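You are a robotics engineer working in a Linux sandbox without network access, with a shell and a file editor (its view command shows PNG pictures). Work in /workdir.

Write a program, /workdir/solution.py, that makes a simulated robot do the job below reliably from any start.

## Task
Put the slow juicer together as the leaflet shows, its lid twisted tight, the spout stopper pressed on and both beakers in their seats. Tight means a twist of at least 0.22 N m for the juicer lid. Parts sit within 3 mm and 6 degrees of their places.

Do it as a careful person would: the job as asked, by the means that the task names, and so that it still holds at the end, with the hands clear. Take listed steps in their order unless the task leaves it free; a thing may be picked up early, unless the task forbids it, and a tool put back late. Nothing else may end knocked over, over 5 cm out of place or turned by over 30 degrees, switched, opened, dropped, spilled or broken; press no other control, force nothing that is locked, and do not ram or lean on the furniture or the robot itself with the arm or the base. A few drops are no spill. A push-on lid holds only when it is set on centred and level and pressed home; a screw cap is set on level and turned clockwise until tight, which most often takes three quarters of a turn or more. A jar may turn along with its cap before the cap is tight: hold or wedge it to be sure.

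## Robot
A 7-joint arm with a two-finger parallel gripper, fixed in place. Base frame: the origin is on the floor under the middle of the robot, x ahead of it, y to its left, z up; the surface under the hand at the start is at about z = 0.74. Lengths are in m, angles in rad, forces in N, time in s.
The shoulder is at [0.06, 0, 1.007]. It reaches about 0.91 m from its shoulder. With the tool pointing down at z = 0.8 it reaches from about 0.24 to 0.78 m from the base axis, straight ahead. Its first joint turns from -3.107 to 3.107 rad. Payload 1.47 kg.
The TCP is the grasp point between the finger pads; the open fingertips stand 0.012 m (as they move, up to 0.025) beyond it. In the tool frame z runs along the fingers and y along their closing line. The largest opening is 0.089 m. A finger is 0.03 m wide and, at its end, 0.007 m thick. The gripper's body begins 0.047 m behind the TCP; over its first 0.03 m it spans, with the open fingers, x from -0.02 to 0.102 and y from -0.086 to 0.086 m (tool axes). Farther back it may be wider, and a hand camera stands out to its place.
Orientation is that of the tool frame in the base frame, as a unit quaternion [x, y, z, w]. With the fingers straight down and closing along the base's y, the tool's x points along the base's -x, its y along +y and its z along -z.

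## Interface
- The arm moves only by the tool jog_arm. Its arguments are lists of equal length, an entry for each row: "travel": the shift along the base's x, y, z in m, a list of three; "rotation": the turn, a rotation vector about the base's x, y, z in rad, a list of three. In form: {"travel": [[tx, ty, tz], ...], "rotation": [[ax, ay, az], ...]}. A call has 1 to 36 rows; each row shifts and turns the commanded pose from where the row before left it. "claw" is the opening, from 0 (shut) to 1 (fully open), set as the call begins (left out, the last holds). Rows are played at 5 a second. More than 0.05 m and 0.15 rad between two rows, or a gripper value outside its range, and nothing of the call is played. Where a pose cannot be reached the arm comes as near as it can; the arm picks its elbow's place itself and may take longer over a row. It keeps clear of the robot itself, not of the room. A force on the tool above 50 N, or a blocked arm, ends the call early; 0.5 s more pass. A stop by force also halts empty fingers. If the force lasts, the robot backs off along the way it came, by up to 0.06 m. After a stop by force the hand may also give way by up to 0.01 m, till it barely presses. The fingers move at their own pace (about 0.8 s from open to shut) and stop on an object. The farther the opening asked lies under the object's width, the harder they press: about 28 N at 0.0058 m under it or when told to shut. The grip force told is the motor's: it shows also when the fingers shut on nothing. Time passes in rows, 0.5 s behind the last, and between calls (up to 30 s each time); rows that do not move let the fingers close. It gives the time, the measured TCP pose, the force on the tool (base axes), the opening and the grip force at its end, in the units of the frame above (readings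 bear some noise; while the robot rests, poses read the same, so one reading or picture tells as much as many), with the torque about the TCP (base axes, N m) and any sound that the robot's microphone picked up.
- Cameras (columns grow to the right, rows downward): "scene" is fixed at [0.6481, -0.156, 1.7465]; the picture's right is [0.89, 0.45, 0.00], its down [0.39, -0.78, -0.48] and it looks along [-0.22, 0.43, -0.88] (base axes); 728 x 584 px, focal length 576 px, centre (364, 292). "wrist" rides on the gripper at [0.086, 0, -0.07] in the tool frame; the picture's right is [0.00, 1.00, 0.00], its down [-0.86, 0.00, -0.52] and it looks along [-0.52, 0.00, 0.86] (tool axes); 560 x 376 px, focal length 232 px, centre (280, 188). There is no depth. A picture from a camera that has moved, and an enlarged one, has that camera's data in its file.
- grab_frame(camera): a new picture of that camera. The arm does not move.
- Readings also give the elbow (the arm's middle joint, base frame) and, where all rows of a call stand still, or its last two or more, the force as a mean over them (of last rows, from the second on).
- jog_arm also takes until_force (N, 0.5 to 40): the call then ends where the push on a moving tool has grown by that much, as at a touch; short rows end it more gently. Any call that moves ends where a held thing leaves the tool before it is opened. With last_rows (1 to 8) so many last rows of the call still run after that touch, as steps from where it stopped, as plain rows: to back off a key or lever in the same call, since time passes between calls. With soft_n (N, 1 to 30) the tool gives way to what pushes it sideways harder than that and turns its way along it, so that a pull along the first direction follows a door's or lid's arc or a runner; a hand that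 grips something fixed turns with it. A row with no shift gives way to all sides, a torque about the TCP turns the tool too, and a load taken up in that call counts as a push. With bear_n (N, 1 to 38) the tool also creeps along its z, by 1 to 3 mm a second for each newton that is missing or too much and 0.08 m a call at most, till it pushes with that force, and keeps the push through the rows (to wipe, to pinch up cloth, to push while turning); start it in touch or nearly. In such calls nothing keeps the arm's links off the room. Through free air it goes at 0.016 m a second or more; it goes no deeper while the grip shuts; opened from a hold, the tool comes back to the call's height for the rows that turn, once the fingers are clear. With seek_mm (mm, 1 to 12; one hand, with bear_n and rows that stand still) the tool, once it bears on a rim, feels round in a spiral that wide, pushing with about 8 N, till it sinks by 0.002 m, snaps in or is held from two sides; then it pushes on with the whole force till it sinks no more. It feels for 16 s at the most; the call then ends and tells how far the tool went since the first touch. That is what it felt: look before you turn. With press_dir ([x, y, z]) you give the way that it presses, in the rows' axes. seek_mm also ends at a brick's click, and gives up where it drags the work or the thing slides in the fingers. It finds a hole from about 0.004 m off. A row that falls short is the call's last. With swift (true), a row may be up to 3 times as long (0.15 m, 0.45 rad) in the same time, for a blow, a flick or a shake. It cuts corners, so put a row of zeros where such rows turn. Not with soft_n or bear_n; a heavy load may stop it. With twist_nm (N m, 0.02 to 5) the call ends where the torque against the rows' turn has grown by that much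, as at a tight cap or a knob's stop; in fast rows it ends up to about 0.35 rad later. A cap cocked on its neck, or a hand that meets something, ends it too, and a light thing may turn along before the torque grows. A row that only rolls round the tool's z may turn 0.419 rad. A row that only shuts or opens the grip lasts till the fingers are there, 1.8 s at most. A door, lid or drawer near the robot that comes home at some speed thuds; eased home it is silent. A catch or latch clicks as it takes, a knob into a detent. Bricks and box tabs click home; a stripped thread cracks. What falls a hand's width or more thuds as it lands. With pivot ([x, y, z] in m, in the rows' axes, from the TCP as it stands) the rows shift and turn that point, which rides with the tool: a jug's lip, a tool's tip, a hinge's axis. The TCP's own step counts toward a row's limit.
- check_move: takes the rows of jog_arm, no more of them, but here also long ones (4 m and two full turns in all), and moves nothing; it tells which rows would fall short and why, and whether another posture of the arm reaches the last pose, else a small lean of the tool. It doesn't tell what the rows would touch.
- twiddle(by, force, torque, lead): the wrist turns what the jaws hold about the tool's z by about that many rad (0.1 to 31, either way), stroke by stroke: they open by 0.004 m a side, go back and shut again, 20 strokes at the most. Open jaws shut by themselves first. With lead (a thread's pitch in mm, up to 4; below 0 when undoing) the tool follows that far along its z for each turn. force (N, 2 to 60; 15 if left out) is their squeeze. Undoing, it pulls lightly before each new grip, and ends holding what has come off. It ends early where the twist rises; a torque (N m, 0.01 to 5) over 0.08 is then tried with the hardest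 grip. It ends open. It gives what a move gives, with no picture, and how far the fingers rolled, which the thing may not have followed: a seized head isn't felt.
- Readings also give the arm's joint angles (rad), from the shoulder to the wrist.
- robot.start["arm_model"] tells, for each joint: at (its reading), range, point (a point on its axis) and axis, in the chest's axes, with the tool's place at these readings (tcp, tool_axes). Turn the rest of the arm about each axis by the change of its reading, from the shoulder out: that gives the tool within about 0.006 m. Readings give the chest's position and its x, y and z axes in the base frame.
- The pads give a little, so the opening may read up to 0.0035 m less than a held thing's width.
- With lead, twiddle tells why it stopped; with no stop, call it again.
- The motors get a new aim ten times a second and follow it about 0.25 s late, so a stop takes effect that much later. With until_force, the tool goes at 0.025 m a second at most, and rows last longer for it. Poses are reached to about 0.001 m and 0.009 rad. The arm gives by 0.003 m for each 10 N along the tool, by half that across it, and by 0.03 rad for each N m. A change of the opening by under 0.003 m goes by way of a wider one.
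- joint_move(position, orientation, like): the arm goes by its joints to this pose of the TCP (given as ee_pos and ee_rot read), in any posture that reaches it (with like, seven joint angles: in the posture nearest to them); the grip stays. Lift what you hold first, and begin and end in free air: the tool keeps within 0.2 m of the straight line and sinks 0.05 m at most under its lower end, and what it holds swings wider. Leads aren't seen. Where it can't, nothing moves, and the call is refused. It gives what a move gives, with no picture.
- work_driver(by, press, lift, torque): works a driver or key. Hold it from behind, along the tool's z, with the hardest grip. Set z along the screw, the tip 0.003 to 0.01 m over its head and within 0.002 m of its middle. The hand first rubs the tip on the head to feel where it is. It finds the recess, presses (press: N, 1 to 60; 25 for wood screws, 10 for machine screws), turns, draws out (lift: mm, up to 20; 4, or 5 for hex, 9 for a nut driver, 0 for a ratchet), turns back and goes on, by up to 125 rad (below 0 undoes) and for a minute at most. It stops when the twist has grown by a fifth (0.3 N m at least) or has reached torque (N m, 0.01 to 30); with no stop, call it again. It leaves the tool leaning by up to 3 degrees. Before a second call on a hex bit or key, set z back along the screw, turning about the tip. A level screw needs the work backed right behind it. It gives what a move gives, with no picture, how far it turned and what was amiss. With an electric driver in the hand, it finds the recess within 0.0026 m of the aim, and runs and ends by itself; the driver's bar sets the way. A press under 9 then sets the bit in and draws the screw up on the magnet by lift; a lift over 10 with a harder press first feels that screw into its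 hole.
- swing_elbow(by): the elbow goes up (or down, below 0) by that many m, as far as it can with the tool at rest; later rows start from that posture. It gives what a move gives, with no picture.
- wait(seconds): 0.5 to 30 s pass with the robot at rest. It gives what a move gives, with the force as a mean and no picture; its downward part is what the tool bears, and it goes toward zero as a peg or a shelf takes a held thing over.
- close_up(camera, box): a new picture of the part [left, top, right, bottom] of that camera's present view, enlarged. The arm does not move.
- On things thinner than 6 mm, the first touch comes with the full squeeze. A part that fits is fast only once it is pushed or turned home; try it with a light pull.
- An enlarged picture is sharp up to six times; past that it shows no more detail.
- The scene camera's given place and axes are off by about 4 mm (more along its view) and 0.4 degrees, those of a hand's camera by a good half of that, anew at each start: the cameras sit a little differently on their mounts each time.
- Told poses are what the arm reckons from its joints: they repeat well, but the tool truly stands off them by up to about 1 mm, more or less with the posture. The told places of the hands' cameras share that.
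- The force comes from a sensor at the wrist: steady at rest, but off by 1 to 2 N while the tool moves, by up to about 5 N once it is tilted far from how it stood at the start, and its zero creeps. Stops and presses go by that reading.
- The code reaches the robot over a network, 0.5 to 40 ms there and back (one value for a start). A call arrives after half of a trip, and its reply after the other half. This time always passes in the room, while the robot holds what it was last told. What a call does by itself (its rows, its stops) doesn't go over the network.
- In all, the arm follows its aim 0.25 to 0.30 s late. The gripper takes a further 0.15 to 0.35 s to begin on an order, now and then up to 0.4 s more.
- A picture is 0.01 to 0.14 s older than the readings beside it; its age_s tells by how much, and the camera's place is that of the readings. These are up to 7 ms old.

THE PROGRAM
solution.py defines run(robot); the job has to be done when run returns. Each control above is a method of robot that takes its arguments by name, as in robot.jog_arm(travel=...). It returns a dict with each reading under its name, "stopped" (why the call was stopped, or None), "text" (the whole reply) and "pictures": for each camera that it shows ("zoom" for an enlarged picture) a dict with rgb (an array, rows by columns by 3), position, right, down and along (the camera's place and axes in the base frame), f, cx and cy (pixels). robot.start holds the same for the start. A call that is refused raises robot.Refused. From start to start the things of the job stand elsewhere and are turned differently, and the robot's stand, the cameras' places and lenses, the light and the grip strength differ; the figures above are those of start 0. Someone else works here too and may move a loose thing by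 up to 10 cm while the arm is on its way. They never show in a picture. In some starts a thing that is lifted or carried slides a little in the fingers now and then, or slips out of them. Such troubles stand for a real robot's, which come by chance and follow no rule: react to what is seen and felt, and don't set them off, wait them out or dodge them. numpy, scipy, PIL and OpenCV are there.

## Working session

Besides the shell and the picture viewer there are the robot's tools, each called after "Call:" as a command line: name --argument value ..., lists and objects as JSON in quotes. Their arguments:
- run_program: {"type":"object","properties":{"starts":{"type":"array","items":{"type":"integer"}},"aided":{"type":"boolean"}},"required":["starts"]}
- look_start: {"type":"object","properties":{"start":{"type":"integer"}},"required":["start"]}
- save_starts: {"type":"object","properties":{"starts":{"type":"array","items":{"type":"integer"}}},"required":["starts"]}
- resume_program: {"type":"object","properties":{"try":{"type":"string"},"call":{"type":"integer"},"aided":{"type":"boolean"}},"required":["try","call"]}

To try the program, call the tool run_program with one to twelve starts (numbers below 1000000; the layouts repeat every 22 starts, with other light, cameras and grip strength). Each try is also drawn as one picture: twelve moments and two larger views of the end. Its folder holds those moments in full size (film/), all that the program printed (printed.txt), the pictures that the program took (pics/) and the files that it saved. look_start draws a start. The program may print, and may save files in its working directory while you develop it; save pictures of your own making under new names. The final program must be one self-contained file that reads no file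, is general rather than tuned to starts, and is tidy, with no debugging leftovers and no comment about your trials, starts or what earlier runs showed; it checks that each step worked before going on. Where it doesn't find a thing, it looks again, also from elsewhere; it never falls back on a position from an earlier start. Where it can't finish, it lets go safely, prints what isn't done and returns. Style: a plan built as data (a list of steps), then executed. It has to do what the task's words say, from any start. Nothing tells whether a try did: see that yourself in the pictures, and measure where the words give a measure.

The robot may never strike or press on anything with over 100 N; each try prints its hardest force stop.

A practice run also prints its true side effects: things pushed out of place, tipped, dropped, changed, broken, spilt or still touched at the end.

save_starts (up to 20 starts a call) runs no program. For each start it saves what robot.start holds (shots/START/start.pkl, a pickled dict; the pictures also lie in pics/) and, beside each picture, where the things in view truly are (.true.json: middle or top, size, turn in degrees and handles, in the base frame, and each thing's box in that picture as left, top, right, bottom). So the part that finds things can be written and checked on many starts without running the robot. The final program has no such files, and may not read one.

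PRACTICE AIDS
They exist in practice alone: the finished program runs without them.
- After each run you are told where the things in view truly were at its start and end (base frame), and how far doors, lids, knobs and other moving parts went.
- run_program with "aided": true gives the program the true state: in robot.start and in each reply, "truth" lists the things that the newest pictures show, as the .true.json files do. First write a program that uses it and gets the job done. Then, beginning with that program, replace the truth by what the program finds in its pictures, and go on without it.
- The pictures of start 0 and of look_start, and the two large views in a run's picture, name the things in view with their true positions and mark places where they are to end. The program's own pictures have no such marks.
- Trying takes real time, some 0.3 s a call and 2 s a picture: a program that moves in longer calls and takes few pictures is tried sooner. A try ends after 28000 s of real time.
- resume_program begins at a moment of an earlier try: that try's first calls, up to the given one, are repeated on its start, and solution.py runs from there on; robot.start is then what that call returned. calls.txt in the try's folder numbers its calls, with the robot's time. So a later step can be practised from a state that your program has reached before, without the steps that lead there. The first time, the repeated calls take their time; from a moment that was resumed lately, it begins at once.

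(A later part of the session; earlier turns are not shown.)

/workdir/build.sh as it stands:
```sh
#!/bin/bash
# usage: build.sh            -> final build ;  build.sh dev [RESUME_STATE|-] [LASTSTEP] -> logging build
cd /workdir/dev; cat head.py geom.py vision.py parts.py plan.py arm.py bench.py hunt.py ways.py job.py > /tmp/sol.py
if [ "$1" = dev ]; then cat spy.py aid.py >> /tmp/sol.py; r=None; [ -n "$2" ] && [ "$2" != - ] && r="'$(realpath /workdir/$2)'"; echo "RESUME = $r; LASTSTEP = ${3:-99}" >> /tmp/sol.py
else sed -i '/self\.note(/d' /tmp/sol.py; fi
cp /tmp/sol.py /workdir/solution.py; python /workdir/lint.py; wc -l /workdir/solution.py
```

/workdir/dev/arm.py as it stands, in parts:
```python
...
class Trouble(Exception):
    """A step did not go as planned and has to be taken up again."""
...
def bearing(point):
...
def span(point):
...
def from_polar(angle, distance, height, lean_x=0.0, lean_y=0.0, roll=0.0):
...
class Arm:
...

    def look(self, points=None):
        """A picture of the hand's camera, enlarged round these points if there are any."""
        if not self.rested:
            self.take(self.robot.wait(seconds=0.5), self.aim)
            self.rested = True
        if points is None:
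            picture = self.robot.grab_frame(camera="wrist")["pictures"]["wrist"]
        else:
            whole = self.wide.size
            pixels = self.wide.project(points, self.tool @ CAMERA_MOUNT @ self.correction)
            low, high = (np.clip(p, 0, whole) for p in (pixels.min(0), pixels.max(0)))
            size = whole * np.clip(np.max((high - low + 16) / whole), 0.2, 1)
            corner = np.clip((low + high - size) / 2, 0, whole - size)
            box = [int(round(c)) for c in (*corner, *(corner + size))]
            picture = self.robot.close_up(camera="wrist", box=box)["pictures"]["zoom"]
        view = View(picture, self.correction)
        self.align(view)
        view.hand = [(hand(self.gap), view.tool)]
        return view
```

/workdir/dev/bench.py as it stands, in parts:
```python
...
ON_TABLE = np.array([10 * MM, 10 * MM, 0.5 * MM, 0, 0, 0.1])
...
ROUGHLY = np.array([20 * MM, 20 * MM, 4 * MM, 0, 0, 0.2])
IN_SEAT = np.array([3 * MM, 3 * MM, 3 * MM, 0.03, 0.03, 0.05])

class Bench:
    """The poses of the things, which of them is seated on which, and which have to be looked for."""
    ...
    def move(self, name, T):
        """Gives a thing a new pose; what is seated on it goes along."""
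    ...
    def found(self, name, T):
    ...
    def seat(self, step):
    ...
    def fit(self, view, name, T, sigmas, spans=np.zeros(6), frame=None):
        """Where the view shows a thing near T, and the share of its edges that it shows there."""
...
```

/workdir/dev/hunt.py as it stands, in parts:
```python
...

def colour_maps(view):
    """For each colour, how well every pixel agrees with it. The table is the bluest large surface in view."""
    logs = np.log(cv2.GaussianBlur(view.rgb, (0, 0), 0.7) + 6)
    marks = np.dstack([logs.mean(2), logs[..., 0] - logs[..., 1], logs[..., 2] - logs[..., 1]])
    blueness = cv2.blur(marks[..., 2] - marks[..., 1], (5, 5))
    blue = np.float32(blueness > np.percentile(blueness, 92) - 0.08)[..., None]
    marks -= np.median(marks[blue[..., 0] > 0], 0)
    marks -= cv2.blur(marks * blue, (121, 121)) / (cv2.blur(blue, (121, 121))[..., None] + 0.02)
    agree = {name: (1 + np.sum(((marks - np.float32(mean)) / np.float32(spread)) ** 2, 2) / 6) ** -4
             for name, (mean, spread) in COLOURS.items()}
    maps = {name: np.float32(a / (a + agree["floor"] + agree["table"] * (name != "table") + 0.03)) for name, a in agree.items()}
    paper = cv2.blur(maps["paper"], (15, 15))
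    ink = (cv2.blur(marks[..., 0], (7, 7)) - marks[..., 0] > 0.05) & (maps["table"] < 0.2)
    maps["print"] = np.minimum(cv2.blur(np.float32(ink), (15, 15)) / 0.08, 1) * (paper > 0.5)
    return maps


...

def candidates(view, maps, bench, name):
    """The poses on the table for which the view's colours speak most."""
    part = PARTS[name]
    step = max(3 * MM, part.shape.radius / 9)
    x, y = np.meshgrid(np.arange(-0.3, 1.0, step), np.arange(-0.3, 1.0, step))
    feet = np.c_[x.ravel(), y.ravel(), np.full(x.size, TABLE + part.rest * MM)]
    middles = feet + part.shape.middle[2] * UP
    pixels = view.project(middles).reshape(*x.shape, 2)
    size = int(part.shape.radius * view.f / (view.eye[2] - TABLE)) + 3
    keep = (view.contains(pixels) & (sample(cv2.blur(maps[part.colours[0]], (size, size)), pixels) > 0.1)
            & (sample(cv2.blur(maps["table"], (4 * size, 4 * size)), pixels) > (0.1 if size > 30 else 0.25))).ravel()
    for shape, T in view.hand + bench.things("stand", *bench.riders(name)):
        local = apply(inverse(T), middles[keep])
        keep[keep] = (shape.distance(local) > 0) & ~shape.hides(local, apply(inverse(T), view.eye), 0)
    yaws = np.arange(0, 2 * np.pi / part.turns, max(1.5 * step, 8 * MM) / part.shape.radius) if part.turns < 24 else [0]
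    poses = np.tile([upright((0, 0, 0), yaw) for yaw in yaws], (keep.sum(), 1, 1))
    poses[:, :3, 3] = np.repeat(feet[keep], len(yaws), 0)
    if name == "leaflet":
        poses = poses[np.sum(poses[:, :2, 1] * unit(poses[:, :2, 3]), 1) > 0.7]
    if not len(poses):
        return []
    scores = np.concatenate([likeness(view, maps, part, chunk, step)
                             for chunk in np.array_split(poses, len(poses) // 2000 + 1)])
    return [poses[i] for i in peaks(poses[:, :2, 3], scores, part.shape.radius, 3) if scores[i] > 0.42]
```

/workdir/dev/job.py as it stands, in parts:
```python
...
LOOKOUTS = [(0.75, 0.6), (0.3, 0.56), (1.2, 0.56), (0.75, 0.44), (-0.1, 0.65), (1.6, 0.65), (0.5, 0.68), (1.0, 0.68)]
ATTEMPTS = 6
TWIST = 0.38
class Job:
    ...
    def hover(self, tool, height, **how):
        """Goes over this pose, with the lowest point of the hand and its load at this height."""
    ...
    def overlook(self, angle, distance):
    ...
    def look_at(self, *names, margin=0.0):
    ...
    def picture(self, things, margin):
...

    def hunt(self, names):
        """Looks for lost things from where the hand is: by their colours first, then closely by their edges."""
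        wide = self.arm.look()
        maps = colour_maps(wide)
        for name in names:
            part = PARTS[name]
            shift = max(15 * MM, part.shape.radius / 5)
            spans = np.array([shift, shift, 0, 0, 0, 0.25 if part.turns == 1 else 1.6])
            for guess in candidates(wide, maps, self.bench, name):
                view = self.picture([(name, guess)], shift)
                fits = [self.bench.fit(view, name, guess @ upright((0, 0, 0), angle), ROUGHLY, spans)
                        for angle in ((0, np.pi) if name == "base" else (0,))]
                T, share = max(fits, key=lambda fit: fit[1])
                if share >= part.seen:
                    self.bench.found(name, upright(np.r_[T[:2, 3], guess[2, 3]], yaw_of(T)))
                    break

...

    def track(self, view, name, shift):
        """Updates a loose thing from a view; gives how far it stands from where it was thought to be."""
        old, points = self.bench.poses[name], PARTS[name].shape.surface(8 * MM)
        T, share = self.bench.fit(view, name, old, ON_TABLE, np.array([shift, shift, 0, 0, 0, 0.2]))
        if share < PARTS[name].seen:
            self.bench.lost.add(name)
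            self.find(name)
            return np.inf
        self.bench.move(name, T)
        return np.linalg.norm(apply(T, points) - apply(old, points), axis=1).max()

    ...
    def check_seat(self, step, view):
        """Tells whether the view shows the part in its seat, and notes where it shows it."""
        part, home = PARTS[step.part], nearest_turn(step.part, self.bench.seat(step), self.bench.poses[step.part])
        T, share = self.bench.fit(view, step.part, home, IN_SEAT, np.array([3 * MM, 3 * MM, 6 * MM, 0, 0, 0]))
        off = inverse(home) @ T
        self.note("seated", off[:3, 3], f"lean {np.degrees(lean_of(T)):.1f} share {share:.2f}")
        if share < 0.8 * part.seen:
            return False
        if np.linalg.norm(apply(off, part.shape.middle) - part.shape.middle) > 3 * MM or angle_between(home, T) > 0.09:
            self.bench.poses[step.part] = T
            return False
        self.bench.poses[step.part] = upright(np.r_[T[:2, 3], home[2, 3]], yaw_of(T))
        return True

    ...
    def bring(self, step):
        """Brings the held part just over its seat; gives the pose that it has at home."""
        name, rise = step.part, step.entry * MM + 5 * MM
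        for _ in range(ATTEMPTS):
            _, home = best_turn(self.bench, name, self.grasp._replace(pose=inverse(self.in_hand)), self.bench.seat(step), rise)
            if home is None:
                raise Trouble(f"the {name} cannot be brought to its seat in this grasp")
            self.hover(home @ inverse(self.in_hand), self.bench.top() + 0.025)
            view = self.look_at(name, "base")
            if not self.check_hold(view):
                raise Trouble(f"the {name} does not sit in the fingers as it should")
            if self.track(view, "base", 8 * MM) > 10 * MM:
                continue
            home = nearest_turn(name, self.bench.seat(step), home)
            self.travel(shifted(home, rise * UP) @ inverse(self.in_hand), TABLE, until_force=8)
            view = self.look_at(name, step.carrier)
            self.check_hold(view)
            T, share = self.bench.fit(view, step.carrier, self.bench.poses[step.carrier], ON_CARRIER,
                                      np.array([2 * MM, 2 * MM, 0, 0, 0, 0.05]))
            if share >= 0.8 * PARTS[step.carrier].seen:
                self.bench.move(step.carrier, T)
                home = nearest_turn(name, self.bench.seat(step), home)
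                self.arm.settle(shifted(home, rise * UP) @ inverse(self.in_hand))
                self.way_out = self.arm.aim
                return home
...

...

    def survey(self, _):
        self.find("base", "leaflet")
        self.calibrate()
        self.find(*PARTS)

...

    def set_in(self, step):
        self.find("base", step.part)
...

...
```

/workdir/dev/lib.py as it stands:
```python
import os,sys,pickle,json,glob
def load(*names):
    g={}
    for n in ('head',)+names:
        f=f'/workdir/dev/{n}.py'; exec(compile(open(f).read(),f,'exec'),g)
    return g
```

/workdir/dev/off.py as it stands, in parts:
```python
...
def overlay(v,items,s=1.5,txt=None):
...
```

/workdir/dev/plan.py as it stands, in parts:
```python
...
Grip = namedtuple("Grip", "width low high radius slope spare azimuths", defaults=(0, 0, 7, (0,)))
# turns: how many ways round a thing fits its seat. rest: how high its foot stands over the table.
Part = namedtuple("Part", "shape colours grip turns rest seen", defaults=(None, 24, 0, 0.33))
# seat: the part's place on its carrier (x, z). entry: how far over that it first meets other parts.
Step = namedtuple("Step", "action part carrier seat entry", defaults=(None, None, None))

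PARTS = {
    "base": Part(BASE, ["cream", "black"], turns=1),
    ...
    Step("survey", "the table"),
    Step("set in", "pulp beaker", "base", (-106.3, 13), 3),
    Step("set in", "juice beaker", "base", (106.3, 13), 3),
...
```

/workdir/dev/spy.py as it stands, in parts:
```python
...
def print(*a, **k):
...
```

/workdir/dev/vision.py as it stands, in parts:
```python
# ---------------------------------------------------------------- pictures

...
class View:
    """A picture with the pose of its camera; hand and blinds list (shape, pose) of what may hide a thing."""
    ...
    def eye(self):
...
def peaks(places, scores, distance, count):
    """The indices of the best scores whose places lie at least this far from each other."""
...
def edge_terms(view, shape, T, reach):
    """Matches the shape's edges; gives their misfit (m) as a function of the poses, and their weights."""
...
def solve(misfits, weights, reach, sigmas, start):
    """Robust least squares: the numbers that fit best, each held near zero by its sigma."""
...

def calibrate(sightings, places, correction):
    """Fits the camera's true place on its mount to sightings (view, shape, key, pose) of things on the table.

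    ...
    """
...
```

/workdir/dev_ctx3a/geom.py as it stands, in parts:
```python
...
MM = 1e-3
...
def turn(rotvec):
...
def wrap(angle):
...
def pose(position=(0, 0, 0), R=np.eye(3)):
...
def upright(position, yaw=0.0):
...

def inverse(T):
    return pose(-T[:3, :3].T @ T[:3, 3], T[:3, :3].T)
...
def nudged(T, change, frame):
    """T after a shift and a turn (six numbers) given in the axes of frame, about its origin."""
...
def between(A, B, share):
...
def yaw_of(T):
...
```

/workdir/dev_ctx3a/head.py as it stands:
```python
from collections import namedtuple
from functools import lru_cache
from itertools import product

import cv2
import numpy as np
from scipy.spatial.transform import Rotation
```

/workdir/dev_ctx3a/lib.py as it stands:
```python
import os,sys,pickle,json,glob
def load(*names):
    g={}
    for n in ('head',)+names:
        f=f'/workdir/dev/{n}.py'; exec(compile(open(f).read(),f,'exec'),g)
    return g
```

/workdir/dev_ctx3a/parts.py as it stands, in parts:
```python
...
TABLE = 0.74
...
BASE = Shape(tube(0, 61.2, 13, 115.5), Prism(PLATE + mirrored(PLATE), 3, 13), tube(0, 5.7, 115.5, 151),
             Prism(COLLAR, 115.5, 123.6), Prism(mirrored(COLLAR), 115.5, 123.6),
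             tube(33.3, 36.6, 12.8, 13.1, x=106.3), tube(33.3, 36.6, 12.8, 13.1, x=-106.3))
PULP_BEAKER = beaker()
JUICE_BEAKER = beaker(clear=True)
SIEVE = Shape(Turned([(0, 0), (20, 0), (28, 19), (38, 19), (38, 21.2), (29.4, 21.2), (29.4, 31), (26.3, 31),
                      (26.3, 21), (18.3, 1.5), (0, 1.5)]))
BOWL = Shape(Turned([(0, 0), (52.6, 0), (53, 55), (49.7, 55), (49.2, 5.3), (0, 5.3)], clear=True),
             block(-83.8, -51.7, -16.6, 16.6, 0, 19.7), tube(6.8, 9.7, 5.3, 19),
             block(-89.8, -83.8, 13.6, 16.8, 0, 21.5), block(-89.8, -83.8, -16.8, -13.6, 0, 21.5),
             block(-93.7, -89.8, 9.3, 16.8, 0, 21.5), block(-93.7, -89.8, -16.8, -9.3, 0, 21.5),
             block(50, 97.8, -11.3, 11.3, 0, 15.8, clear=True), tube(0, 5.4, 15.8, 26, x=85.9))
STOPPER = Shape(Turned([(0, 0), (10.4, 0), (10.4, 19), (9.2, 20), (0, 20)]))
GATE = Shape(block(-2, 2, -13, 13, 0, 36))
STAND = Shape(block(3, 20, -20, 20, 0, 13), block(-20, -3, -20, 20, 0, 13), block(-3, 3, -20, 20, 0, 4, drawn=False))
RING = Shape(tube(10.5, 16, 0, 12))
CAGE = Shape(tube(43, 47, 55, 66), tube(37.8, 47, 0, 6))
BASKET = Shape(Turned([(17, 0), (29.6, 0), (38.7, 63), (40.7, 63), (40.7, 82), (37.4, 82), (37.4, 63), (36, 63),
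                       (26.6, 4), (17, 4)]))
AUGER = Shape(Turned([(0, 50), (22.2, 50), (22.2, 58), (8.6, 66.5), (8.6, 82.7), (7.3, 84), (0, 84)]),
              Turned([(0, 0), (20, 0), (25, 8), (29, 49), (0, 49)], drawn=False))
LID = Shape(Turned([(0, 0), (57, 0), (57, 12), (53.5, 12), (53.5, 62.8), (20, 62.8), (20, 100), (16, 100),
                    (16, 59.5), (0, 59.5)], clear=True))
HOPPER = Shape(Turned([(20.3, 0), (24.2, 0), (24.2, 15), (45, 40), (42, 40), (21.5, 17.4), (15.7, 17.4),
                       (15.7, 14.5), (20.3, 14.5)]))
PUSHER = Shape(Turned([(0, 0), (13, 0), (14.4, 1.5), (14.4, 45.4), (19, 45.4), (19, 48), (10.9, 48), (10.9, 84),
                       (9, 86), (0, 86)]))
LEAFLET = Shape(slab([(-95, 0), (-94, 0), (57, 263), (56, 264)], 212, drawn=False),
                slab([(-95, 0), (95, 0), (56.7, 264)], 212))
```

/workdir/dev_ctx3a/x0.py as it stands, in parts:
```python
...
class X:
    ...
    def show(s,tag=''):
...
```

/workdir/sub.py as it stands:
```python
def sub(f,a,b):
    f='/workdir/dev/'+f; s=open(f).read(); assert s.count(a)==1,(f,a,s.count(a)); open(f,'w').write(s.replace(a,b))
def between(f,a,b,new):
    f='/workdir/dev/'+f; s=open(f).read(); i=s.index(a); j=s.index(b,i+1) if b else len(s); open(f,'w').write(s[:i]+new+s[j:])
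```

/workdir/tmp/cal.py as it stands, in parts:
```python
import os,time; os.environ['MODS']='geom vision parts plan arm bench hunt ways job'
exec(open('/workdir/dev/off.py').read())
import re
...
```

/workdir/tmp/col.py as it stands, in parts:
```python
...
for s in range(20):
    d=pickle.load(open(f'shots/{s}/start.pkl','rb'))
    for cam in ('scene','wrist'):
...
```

```bash
cd /workdir; python - <<'E'
from sub import *
between('plan.py','PARTS = {','    Step("set in", "pulp beaker"','''BOWL_WALL = [side + angle for angle in range(-75, 76, 15) for side in (0, 180)]
PARTS = {
    "base": Part(BASE, ["cream", "black"], 0.42, turns=1),
    "leaflet": Part(LEAFLET, ["print"], 0.45, turns=1),
    "stand": Part(STAND, ["paper", "paper"], 0.5, turns=2),
    "pulp beaker": Part(PULP_BEAKER, ["black"], 0.6, Grip(71, 52, 80)),
    "juice beaker": Part(JUICE_BEAKER, ["teal"], 0.42, Grip(71, 52, 80)),
    "sieve": Part(SIEVE, ["green"], 0.55, Grip(58.8, 22.7, 31)),
    "bowl": Part(BOWL, ["teal", "black"], 0.35, Grip(5.8, 27, 55, radius=50, azimuths=BOWL_WALL), turns=1),
    "stopper": Part(STOPPER, ["orange"], 0.6, Grip(20.8, 5, 19, spare=6)),
    "gate": Part(GATE, ["yellow"], 0.6, Grip(26, 21.5, 36, spare=6), turns=2, rest=4),
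    "ring": Part(RING, ["red"], 0.55, Grip(32, 4.5, 12, spare=3.5)),
    "cage": Part(CAGE, ["green", "green"], 0.42, Grip(6.8, 53, 66, radius=43.6, spare=5)),
    "basket": Part(BASKET, ["black"], 0.5, Grip(81.4, 68.5, 82)),
    "auger": Part(AUGER, ["brown"], 0.36, Grip(17.2, 69.5, 83)),
    "lid": Part(LID, ["teal"], 0.38, Grip(40, 72, 100)),
    "hopper": Part(HOPPER, ["cream"], 0.55, Grip(5, 25, 40, radius=29.6, slope=41, spare=5)),
    "pusher": Part(PUSHER, ["black"], 0.5, Grip(21.8, 66, 85, spare=5)),
}

PLAN = [
    Step("spot", "leaflet"),
    Step("measure", "base"),
    Step("survey", "the table"),
''')
sub('plan.py','''# turns: how many ways round a thing fits its seat. rest: how high its foot stands over the table.
Part = namedtuple("Part", "shape colours grip turns rest seen", defaults=(None, 24, 0, 0.33))''','''# seen: the share of its edges that a picture has to show. turns: how many ways round it fits its seat.
# rest: how high its foot stands over the table.
Part = namedtuple("Part", "shape colours seen grip turns rest", defaults=(None, 24, 0))''')
sub('arm.py','''    def look(self, points=None):''','''    def overview(self):
        return View(self.robot.grab_frame(camera="scene")["pictures"]["scene"])

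    def look(self, points=None):''')
between('job.py','    def hunt(self','    def track(','''    def sightings(self, wide, name, closer=True):
        """Poses at which a wide view's colours suggest the thing, each with how well its edges bear that out."""
        part = PARTS[name]
        shift = max(15 * MM, part.shape.radius / 4.5)
        spans = np.array([shift, shift, 0, 0, 0, 0.25 if part.turns == 1 else 0.4])
        for guess in candidates(wide, self.bench, name):
            view = self.picture([(name, guess)], shift) if closer else wide
            T, share = max((self.bench.fit(view, name, guess @ upright((0, 0, 0), angle), ROUGHLY, spans)
                            for angle in (np.arange(4) * np.pi / 4 if part.turns == 2 else [0])), key=lambda fit: fit[1])
            if name == "base" and name in self.bench.poses and abs(yaw_of(inverse(T) @ self.bench.poses[name])) > np.pi / 2:
                T = T @ HALF_TURN
            yield share / part.seen, upright(np.r_[T[:2, 3], guess[2, 3]], yaw_of(T))

    def find(self, *names):
        """Searches for the lost ones of these things, first near where they were last."""
        def lost():
            return [name for name in names if name in self.bench.lost]

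        last = [self.bench.poses[name][:3, 3] for name in lost() if name in self.bench.poses]
        best = {name: (0.75, None) for name in names}
        for lookout in [(bearing(p), span(p)) for p in last] + LOOKOUTS:
            if not lost():
                return
            self.overlook(*lookout)
            wide = self.arm.look()
            for name in lost():
                for merit, T in self.sightings(wide, name):
                    best[name] = max(best[name], (merit, T), key=lambda sighting: sighting[0])
                    if merit >= 1:
                        self.bench.found(name, T)
                        break
        for name in lost():
            if best[name][1] is None:
                raise Trouble(f"the {name} is nowhere to be seen")
            self.bench.found(name, best[name][1])

''')
sub('job.py','''        if share < PARTS[name].seen:
            self.bench.lost.add(name)''','''        if share < 0.85 * PARTS[name].seen:
            self.bench.lost.add(name)''')
between('job.py','    def survey(self','    def set_in','''    def spot(self, step):
        """Finds a tall thing with the scene camera, so that the arm can keep clear of it from the first move on."""
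        name = step.part
        for merit, T in self.sightings(self.arm.overview(), name, closer=False):
            if merit >= 1:
                self.bench.found(name, T)
                self.overlook(bearing(T[:3, 3]), 0.6)
                T, share = self.bench.fit(self.arm.look(), name, T, ON_TABLE, np.array([0.025, 0.025, 0, 0, 0, 0.06]))
                if share > 1.5 * PARTS[name].seen:
                    self.bench.move(name, T)
                return
        self.find(name)

    def measure(self, step):
        """Finds the camera's true place on its mount, and which way round the base stands, from four views of it."""
        name, views, poses = step.part, [], []
        self.find(name)
        T = self.bench.poses[name]
        for roll, height in ((-2.2, 0.20), (-0.75, 0.18), (0.75, 0.24), (2.2, 0.18)):
            self.hover(from_polar(bearing(T[:3, 3]), span(T[:3, 3]), TABLE, roll=roll), TABLE + height, claw=1.0)
            views.append(self.look_at(name, margin=0.01))
            place, share = self.bench.fit(views[-1], name, T, ANYHOW, np.array([0.01, 0.01, 0.008, 0, 0, 0.04]))
            poses.append(place)
            if share < PARTS[name].seen:
                self.bench.lost.add(name)
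                raise Trouble(f"the {name} is no longer where it was seen")
        misfit, correction, T = min((calibrate(views, PARTS[name].shape, [place @ way for place in poses], T @ way)
                                     for way in (np.eye(4), HALF_TURN)), key=lambda result: result[0])
        self.note("calibrated", misfit, correction[:3, 3])
        if misfit > 0.4 * MM:
            self.bench.lost.add(name)
            raise Trouble(f"the views of the {name} do not agree")
        self.arm.correction = correction
        self.bench.move(name, T)

    def survey(self, _):
        self.find(*PARTS)

''')
between('vision.py','def calibrate(',None,'''def calibrate(views, shape, poses, T):
    """Fits the camera's true place on its mount to views of one thing on the table, each showing it at its pose.

    Gives the median misfit, the correction of the camera's told pose, and the thing's true pose, which lies near T.
    """
    views = [copy(view) for view in views]
    sigmas = np.r_[[4 * MM] * 3, [0.004] * 3, 20 * MM, 20 * MM, 0.5 * MM, 0, 0, 0.1]
    terms = [edge_terms(view, shape, place, 1.0 * MM) for view, place in zip(views, poses)]

    def unpack(numbers):
        return pose(numbers[:3], turn(numbers[3:6])), nudged(T, numbers[6:], T)

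    def misfits(numbers):
        fix, place = unpack(numbers)
        return np.concatenate([term[0](place, view.told @ fix) for term, view in zip(terms, views)])

    x = np.zeros(12)
    for reach in (30 * MM, 1.5 * MM, 1.0 * MM, 0.7 * MM):
        x = solve(misfits, np.concatenate([term[1] for term in terms]), reach, sigmas, x)
        correction, fitted = unpack(x)
        for view in views:
            view.camera = view.told @ correction
        terms = [edge_terms(view, shape, fitted, min(reach, 1.5 * MM)) for view in views]
    return float(np.median(np.abs(misfits(x)))), correction, fitted
''')
sub('head.py','from functools import lru_cache','from copy import copy\nfrom functools import lru_cache')
sub('bench.py','IN_SEAT =','ANYHOW = np.array([10 * MM, 10 * MM, 10 * MM, 0.01, 0.01, 0.1])\nIN_SEAT =')
sub('geom.py','''def inverse(T):''','''HALF_TURN = upright((0, 0, 0), np.pi)


def inverse(T):''')
sub('hunt.py','def colour_maps(view):','@lru_cache(1)\ndef colour_maps(view):')
sub('hunt.py','''def candidates(view, maps, bench, name):
    """The poses on the table for which the view's colours speak most."""
    part = PARTS[name]''','''def candidates(view, bench, name):
    """The poses on the table for which the view's colours speak most."""
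    part, maps = PARTS[name], colour_maps(view)''')
sub('job.py','''        if share < 0.8 * part.seen:
            return False''','''        if share < 0.7 * part.seen:
            return False''')
sub('job.py','share >= 0.8 * PARTS[step.carrier].seen','share >= 0.7 * PARTS[step.carrier].seen')
E
cat > tmp/lf.py <<'E'
import os,time; os.environ['MODS']='geom vision parts plan arm bench hunt ways job'
exec(open('/workdir/dev/off.py').read())
for s in range(20):
    st=pickle.load(open(f'shots/{s}/start.pkl','rb')); j=Job.__new__(Job); j.bench=Bench(); t=time.time()
    r=list(j.sightings(View(st['pictures']['scene']),'leaflet',False))
    print(s,[(round(m,2),round(bearing(T[:3,3]),2),round(span(T[:3,3]),2),round(wrap(yaw_of(T)+np.pi/2-bearing(T[:3,3])),2)) for m,T in r],round(time.time()-t,1))
E
python tmp/lf.py; ./build.sh dev
```

```text
0 [(1.91, 0.88, 0.89, 0.05)] 0.6
1 [(1.9, 0.96, 0.85, -0.31), (0.69, 0.68, 0.71, -0.94)] 0.8
2 [(1.83, 0.74, 0.85, 0.13), (0.62, 1.07, 0.73, 0.79), (0.56, 0.55, 1.1, -0.26)] 1.3
3 [(1.93, 0.75, 0.88, -0.11), (0.59, 1.08, 0.81, 0.69)] 0.9
4 [(1.83, 0.73, 0.83, -0.08), (0.69, 0.34, 0.7, -0.7)] 1.1
5 [(0.56, 0.74, 0.8, -0.02)] 0.6
6 [(1.98, 0.84, 0.89, -0.01)] 0.5
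7 [(1.93, 0.73, 0.9, 0.14), (0.65, 0.4, 0.83, -0.64)] 1.1
8 [(1.78, 0.89, 0.93, -0.05), (0.77, 1.01, 0.68, -0.19)] 0.8
9 [(1.93, 0.78, 0.83, -0.08), (0.55, 0.56, 0.67, -0.65)] 1.0
10 [(1.79, 0.77, 0.95, -0.03), (0.39, 0.53, 0.82, -0.74)] 1.0
11 [(1.94, 0.8, 0.81, 0.01), (0.58, 1.04, 0.69, 0.44)] 0.8
12 [(1.95, 0.79, 0.8, -0.07)] 0.5
13 [(1.83, 0.9, 0.93, -0.03), (0.52, 0.71, 0.76, -0.72)] 0.9
14 [(1.9, 0.88, 0.83, -0.17), (0.59, 0.56, 0.68, -1.01)] 1.0
15 [(1.9, 0.73, 0.76, -0.01), (0.39, 1.14, 0.62, 0.51)] 0.9
16 [(1.93, 0.76, 0.81, 0.02), (0.52, 1.13, 0.71, 0.7), (0.67, 0.55, 1.07, 0.16)] 1.2
17 [(0.62, 0.9, 0.71, 0.66), (0.64, 1.06, 0.97, 0.74), (0.66, 1.37, 0.77, 0.49)] 1.4
18 [(1.95, 0.7, 0.88, 0.14), (0.57, 0.54, 0.77, -0.93)] 1.0
19 [(0.66, 0.72, 0.9, 0.18), (0.5, 0.4, 0.84, -0.66)] 1.0
1497 /workdir/solution.py
```

```bash
cd /workdir; cat > tmp/lf2.py <<'E'
import os,time; os.environ['MODS']='geom vision parts plan arm bench hunt ways job'
exec(open('/workdir/dev/off.py').read())
ims=[]
for s in (5,17,19):
    st=pickle.load(open(f'shots/{s}/start.pkl','rb')); j=Job.__new__(Job); j.bench=Bench(); v=View(st['pictures']['scene'])
    c=candidates(v,j.bench,'leaflet'); r=list(j.sightings(v,'leaflet',False))
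    ims.append(overlay(v,[(LEAFLET,c[0]),(LEAFLET,r[0][1])],s=0.8))
cv2.imwrite('tmp/a.png',np.hstack(ims))
E
python tmp/lf2.py
```

```text
(no output)
```

View /workdir/tmp/a.png

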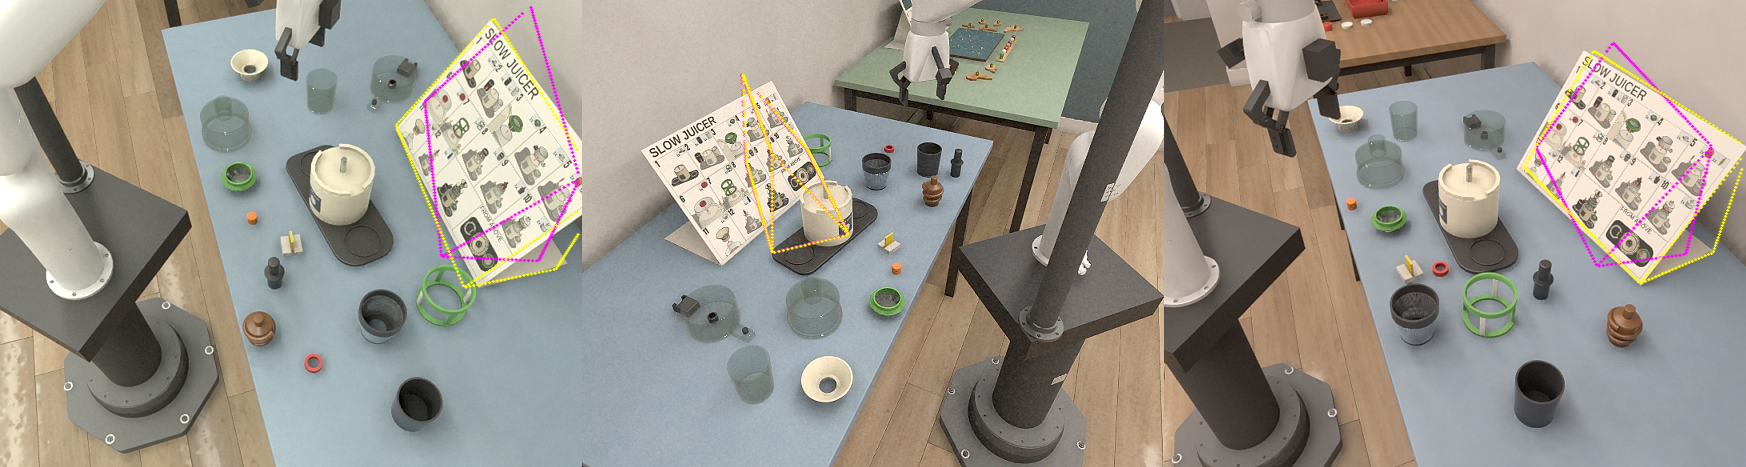

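```bash
cd /workdir; python - <<'E'
from sub import *
sub('hunt.py','''    return [poses[i] for i in peaks(poses[:, :2, 3], scores, part.shape.radius, 3) if scores[i] > 0.42]''','''    corners = poses[:, :2, 3] + (name == "leaflet") * poses[:, :2, :3] @ part.shape.half
    best = peaks(corners, scores, min(part.shape.radius, 0.07), 12 if name == "leaflet" else 3)
    return [poses[i] for i in best if scores[i] > 0.42]''')
E
sed -i 's/r=list(j.sightings(View(st\[.pictures.\]\[.scene.\]),.leaflet.,False))/r=list(j.sightings(View(st["pictures"]["scene"]),"leaflet",False))/; s/print(s,\[(round(m,2).*$/print(s,[round(m,1) for m,T in r],round(time.time()-t,1))/' tmp/lf.py; python tmp/lf.py
```

```text
0 [1.9, 0.7, 1.9, 1.2, 1.9, 0.6, 0.4, 0.4, 0.4, 0.6, 0.6, 0.5] 3.5
1 [1.9, 0.6, 0.6, 0.6, 0.6, 1.9, 0.6, 0.7, 0.5, 1.0, 0.8, 0.6] 3.0
2 [1.8, 1.1, 0.8, 1.2, 0.7, 0.6, 0.6, 0.5, 0.7, 1.8, 0.5, 0.7] 3.6
3 [1.9, 1.9, 0.5, 0.8, 0.6, 1.9, 1.9, 0.5, 0.5, 0.5, 0.7, 0.5] 3.6
4 [1.8, 1.2, 1.8, 0.6, 1.1, 0.6, 0.6, 0.6, 1.9, 0.6, 0.5, 0.7] 4.2
5 [0.6, 0.5, 2.1, 0.6, 0.6, 1.3, 0.8, 0.7, 0.5, 0.5, 0.5, 0.6] 3.7
6 [2.0, 2.0, 0.6, 2.0, 1.2, 0.6, 0.5, 0.7, 0.4, 0.7, 0.5, 1.1] 3.2
7 [1.9, 1.2, 0.6, 1.9, 0.9, 0.6, 0.6, 0.5, 0.8, 1.2, 0.5, 1.3] 3.8
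8 [1.8, 0.6, 0.6, 0.6, 0.7, 0.6, 0.7, 1.2, 0.5, 1.8, 0.7, 1.8] 3.1
9 [1.9, 1.9, 1.9, 1.3, 1.3, 0.3, 0.6, 0.6, 0.4, 0.7, 0.6, 0.4] 3.5
10 [1.8, 1.8, 0.7, 1.9, 1.8, 0.5, 0.6, 0.4, 0.4, 0.5, 0.5, 0.4] 3.2
11 [1.9, 0.9, 0.6, 0.6, 0.8, 0.6, 0.8, 0.9, 0.6, 0.6, 0.8, 0.8] 2.5
12 [1.9, 1.9, 1.3, 0.7, 1.3, 0.6, 1.9, 0.5, 0.7, 0.5, 1.9, 0.6] 2.9
13 [1.8, 1.8, 0.7, 0.4, 0.4, 0.6, 0.4, 0.5, 0.6, 0.6, 0.4, 0.4] 3.2
14 [1.9, 1.9, 1.9, 1.2, 0.5, 0.7, 0.5, 1.1, 0.5, 0.5, 0.5, 1.1] 3.4
15 [1.9, 0.7, 0.4, 1.9, 0.6, 0.5, 1.9, 0.5, 0.5, 0.6, 0.7, 0.6] 3.4
16 [1.9, 2.0, 0.5, 0.6, 1.2, 0.5, 0.5, 0.5, 0.5, 0.6, 0.4, 1.9] 3.6
17 [0.6, 1.7, 0.7, 1.7, 0.7, 0.7, 1.2, 0.7, 0.9, 0.6, 0.6, 0.7] 4.1
18 [1.9, 1.9, 0.7, 1.0, 0.5, 0.5, 0.6, 0.6, 1.4, 0.6, 1.2, 0.7] 3.6
19 [0.7, 1.8, 0.3, 0.5, 0.5, 0.6, 0.4, 0.4, 0.5, 1.8, 0.5, 0.6] 4.0
```

```bash
cd /workdir; python - <<'E'
from sub import *
sub('plan.py','["print"], 0.45','["print"], 0.7')
between('job.py','''        for merit, T in self.sightings(self.arm.overview()''','    def measure','''        merit, T = max(self.sightings(self.arm.overview(), name, closer=False), key=MERIT, default=(0, None))
        if merit < FAIR:
            return self.find(name)
        self.bench.found(name, T)
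        self.overlook(bearing(T[:3, 3]), 0.6)
        T, share = self.bench.fit(self.arm.look(), name, T, ON_TABLE, np.array([0.025, 0.025, 0, 0, 0, 0.06]))
        if share >= PARTS[name].seen:
            self.bench.move(name, T)

''')
sub('job.py','ATTEMPTS = 6','MERIT = itemgetter(0)\nFAIR = 0.75\nATTEMPTS = 6')
sub('job.py','best = {name: (0.75, None)','best = {name: (FAIR, None)')
sub('job.py','key=lambda sighting: sighting[0])','key=MERIT)')
sub('job.py','key=lambda result: result[0])','key=itemgetter(0))')
sub('job.py','key=lambda fit: fit[1])','key=itemgetter(1))')
sub('head.py','from itertools import product','from itertools import product\nfrom operator import itemgetter')
E
./build.sh dev
```

```text
1501 /workdir/solution.py
```

Call:
run_program --starts '[7,19,3,10]' --aided true

```text
start 7: the program ran to its end; ended at 704 s after 405 calls; force stops 0; side effects: none; picture: runs/016_start7/film.png
truly, at the start (base frame, m): juicer base middle [0.476, 0.505, 0.815], turned -44.0 degrees; juice beaker middle [0.262, 0.669, 0.78], turned -105.0 degrees; pulp beaker middle [0.747, 0.074, 0.78], turned -21.0 degrees; juice sieve middle [0.275, 0.475, 0.755], turned -147.0 degrees; juicer bowl middle [0.203, 0.81, 0.767], turned 60.0 degrees; pulp gate middle [0.361, 0.41, 0.762], turned -27.0 degrees; sealing ring middle [0.378, 0.279, 0.746], turned -14.0 degrees; wiper cage middle [0.697, 0.325, 0.773], turned -69.0 degrees; strainer basket middle [0.619, 0.208, 0.781], turned 115.0 degrees; juicer auger middle [0.489, 0.177, 0.782], turned -130.0 degrees; feed hopper middle [0.028, 0.669, 0.76], turned 28.0 degrees; food pusher middle [0.446, 0.249, 0.783], turned -165.0 degrees; spout stopper middle [0.519, 0.254, 0.75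], turned 147.0 degrees; juicer lid middle [0.165, 0.568, 0.79], turned -49.0 degrees; small drying stand middle [0.361, 0.41, 0.746], turned -27.0 degrees
truly, at the end (base frame, m): juicer base middle [0.476, 0.505, 0.815], turned -44.0 degrees; juice beaker middle [0.554, 0.432, 0.793], turned -73.0 degrees; pulp beaker middle [0.399, 0.58, 0.793], turned 115.0 degrees; juice sieve middle [0.554, 0.433, 0.83], turned 139.0 degrees; juicer bowl middle [0.477, 0.504, 0.882], turned -44.0 degrees; pulp gate middle [0.413, 0.566, 0.877], turned 46.0 degrees; wiper cage middle [0.475, 0.505, 0.893], turned -38.0 degrees; strainer basket middle [0.476, 0.505, 0.901], turned 161.0 degrees; juicer auger middle [0.476, 0.505, 0.916], turned -111.0 degrees; feed hopper middle [0.475, 0.505, 1.008], turned 13.0 degrees; food pusher middle [0.475, 0.506, 1.004], turned -114.0 degrees; spout stopper middle [0.536, 0.446, 0.881], turned 73.0 degrees; juicer lid middle [0.475, 0.505, 0.952], turned 103.0 degrees; small drying stand middle [0.362, 0.41, 0.746], turned -27.0 degrees
set in pusher: the pusher does not go into its seat
The juicer is put together.
real 989

start 19: the program ran to its end; ended at 445 s after 243 calls; force stops 0; side effects: none; picture: runs/016_start19/film.png
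truly, at the start (base frame, m): juicer base middle [0.481, 0.382, 0.815], turned -45.0 degrees; juice beaker middle [0.19, 0.623, 0.78], turned 5.0 degrees; pulp beaker middle [0.749, 0.037, 0.78], turned -36.0 degrees; juice sieve middle [0.332, 0.305, 0.755], turned 168.0 degrees; juicer bowl middle [0.386, 0.692, 0.767], turned -41.0 degrees; pulp gate middle [0.438, 0.201, 0.762], turned -36.0 degrees; sealing ring middle [0.489, 0.233, 0.746], turned 32.0 degrees; wiper cage middle [0.616, 0.171, 0.773], turned -81.0 degrees; strainer basket middle [0.515, 0.087, 0.781], turned 131.0 degrees; juicer auger middle [0.838, 0.225, 0.782], turned 57.0 degrees; feed hopper middle [0.034, 0.59, 0.76], turned 33.0 degrees; food pusher middle [0.684, 0.259, 0.783], turned -145.0 degrees; spout stopper middle [0.227, 0.32, 0.75], turned -156.0 degrees; juicer lid middle [0.222, 0.45, 0.79], turned 51.0 degrees; small drying stand middle [0.438, 0.201, 0.746], turned -36.0 degrees
truly, at the end (base frame, m): juicer base middle [0.481, 0.382, 0.815], turned -45.0 degrees; juice beaker middle [0.556, 0.306, 0.793], turned -100.0 degrees; pulp beaker middle [0.406, 0.457, 0.793], turned -51.0 degrees; juice sieve middle [0.556, 0.306, 0.83], turned 93.0 degrees; juicer bowl middle [0.482, 0.381, 0.882], turned -46.0 degrees; pulp gate middle [0.42, 0.444, 0.877], turned 44.0 degrees; sealing ring middle [0.48, 0.383, 0.866], turned -103.0 degrees; wiper cage middle [0.616, 0.171, 0.773], turned -81.0 degrees; strainer basket middle [0.515, 0.087, 0.781], turned 131.0 degrees; juicer auger middle [0.838, 0.225, 0.782], turned 57.0 degrees; feed hopper middle [0.034, 0.59, 0.76], turned 33.0 degrees; food pusher middle [0.684, 0.259, 0.783], turned -145.0 degrees; spout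 stopper middle [0.54, 0.322, 0.881], turned 97.0 degrees; juicer lid middle [0.222, 0.45, 0.79], turned 51.0 degrees; small drying stand middle [0.438, 0.201, 0.746], turned -36.0 degrees
set in gate: the gate is not seen in its seat
set in ring: the ring is not seen in its seat
set in ring: there is no way to grasp the ring
set in ring: there is no way to grasp the ring
set in ring: there is no way to grasp the ring
set in ring: there is no way to grasp the ring
set in ring: there is no way to grasp the ring
Not done: set in ring; set in cage; set in basket; set in auger; set in lid; tighten lid; set in hopper; set in pusher
real 666

start 3: the program ran to its end; ended at 751 s after 490 calls; force stops 0; side effects: none; picture: runs/016_start3/film.png
truly, at the start (base frame, m): juicer base middle [0.476, 0.466, 0.815], turned -55.0 degrees; juice beaker middle [0.205, 0.647, 0.78], turned 111.0 degrees; pulp beaker middle [0.754, -0.008, 0.78], turned -64.0 degrees; juice sieve middle [0.318, 0.384, 0.755], turned 131.0 degrees; juicer bowl middle [0.326, 0.738, 0.767], turned -32.0 degrees; pulp gate middle [0.419, 0.201, 0.762], turned -29.0 degrees; sealing ring middle [0.551, 0.198, 0.746], turned -63.0 degrees; wiper cage middle [0.741, 0.236, 0.773], turned -163.0 degrees; strainer basket middle [0.622, 0.145, 0.781], turned -150.0 degrees; juicer auger middle [0.621, 0.301, 0.782], turned -55.0 degrees; feed hopper middle [0.007, 0.66, 0.76], turned 113.0 degrees; food pusher middle [0.459, 0.268, 0.783], turned -54.0 degrees; spout stopper middle [0.394, 0.299, 0.75], turned -170.0 degrees; juicer lid middle [0.165, 0.461, 0.79], turned -61.0 degrees; small drying stand middle [0.419, 0.201, 0.746], turned -29.0 degrees
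truly, at the end (base frame, m): juicer base middle [0.476, 0.466, 0.815], turned -55.0 degrees; juice beaker middle [0.537, 0.38, 0.793], turned -4.0 degrees; pulp beaker middle [0.415, 0.553, 0.793], turned 26.0 degrees; juice sieve middle [0.537, 0.38, 0.83], turned 166.0 degrees; juicer bowl middle [0.477, 0.465, 0.882], turned -55.0 degrees; pulp gate middle [0.426, 0.537, 0.877], turned 36.0 degrees; wiper cage middle [0.476, 0.466, 0.893], turned -157.0 degrees; strainer basket middle [0.476, 0.466, 0.901], turned -115.0 degrees; juicer auger middle [0.476, 0.467, 0.916], turned -48.0 degrees; feed hopper middle [0.007, 0.66, 0.76], turned 113.0 degrees; food pusher middle [0.459, 0.268, 0.783], turned -54.0 degrees; spout stopper middle [0.526, 0.397, 0.881], turned -65.0 degrees; juicer lid middle [0.165, 0.461, 0.79], turned -61.0 degrees; small drying stand middle [0.419, 0.201, 0.746], turned -29.0 degrees
set in pulp beaker: stopped in row 13: the held thing left the tool
set in bowl: the fingers met something on their way round the bowl
set in auger: the auger is not seen in its seat
set in auger: the auger does not go into its seat
set in auger: the auger is not seen in its seat
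set in auger: stopped in row 1: the held thing left the tool
set in auger: the auger is nowhere to be seen
set in auger: the auger is nowhere to be seen
Not done: set in auger; set in lid; tighten lid; set in hopper; set in pusher
real 1004

start 10: the program ran to its end; ended at 218 s after 115 calls; force stops 0; side effects: juicer bowl is still touched; picture: runs/016_start10/film.png
truly, at the start (base frame, m): juicer base middle [0.541, 0.483, 0.815], turned 150.0 degrees; juice beaker middle [0.103, 0.683, 0.78], turned -162.0 degrees; pulp beaker middle [0.799, 0.067, 0.78], turned 67.0 degrees; juice sieve middle [0.324, 0.422, 0.755], turned 34.0 degrees; juicer bowl middle [0.197, 0.815, 0.767], turned -28.0 degrees; pulp gate middle [0.451, 0.333, 0.762], turned -53.0 degrees; sealing ring middle [0.398, 0.302, 0.746], turned -143.0 degrees; wiper cage middle [0.81, 0.329, 0.773], turned -40.0 degrees; strainer basket middle [0.691, 0.208, 0.781], turned -21.0 degrees; juicer auger middle [0.525, 0.255, 0.782], turned -146.0 degrees; feed hopper middle [0.202, 0.557, 0.76], turned 35.0 degrees; food pusher middle [0.582, 0.132, 0.783], turned 129.0 degrees; spout stopper middle [0.415, 0.409, 0.75], turned -121.0 degrees; juicer lid middle [0.328, 0.611, 0.79], turned -43.0 degrees; small drying stand middle [0.451, 0.333, 0.746], turned -53.0 degrees
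truly, at the end (base frame, m): juicer base middle [0.541, 0.483, 0.815], turned 150.0 degrees; juice beaker middle [0.449, 0.536, 0.793], turned 108.0 degrees; pulp beaker middle [0.634, 0.43, 0.793], turned 37.0 degrees; juice sieve middle [0.449, 0.536, 0.83], turned -26.0 degrees; juicer bowl middle [0.464, 0.305, 1.132], turned -86.0 degrees; pulp gate middle [0.451, 0.333, 0.762], turned -53.0 degrees; sealing ring middle [0.398, 0.302, 0.746], turned -143.0 degrees; wiper cage middle [0.81, 0.329, 0.773], turned -40.0 degrees; strainer basket middle [0.691, 0.208, 0.781], turned -21.0 degrees; juicer auger middle [0.525, 0.255, 0.782], turned -146.0 degrees; feed hopper middle [0.202, 0.557, 0.76], turned 35.0 degrees; food pusher middle [0.582, 0.132, 0.783], turned 129.0 degrees; spout stopper middle [0.415, 0.409, 0.75], turned -121.0 degrees; juicer lid middle [0.328, 0.611, 0.79], turned -43.0 degrees; small drying stand middle [0.451, 0.333, 0.746], turned -53.0 degrees
set in bowl: there is no free place for the bowl
set in bowl: there is no free place for the bowl
set in bowl: there is no free place for the bowl
set in bowl: there is no free place for the bowl
set in bowl: there is no free place for the bowl
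set in bowl: there is no free place for the bowl
Not done: set in bowl; press on stopper; set in gate; set in ring; set in cage; set in basket; set in auger; set in lid; tighten lid; set in hopper; set in pusher
real 326
```

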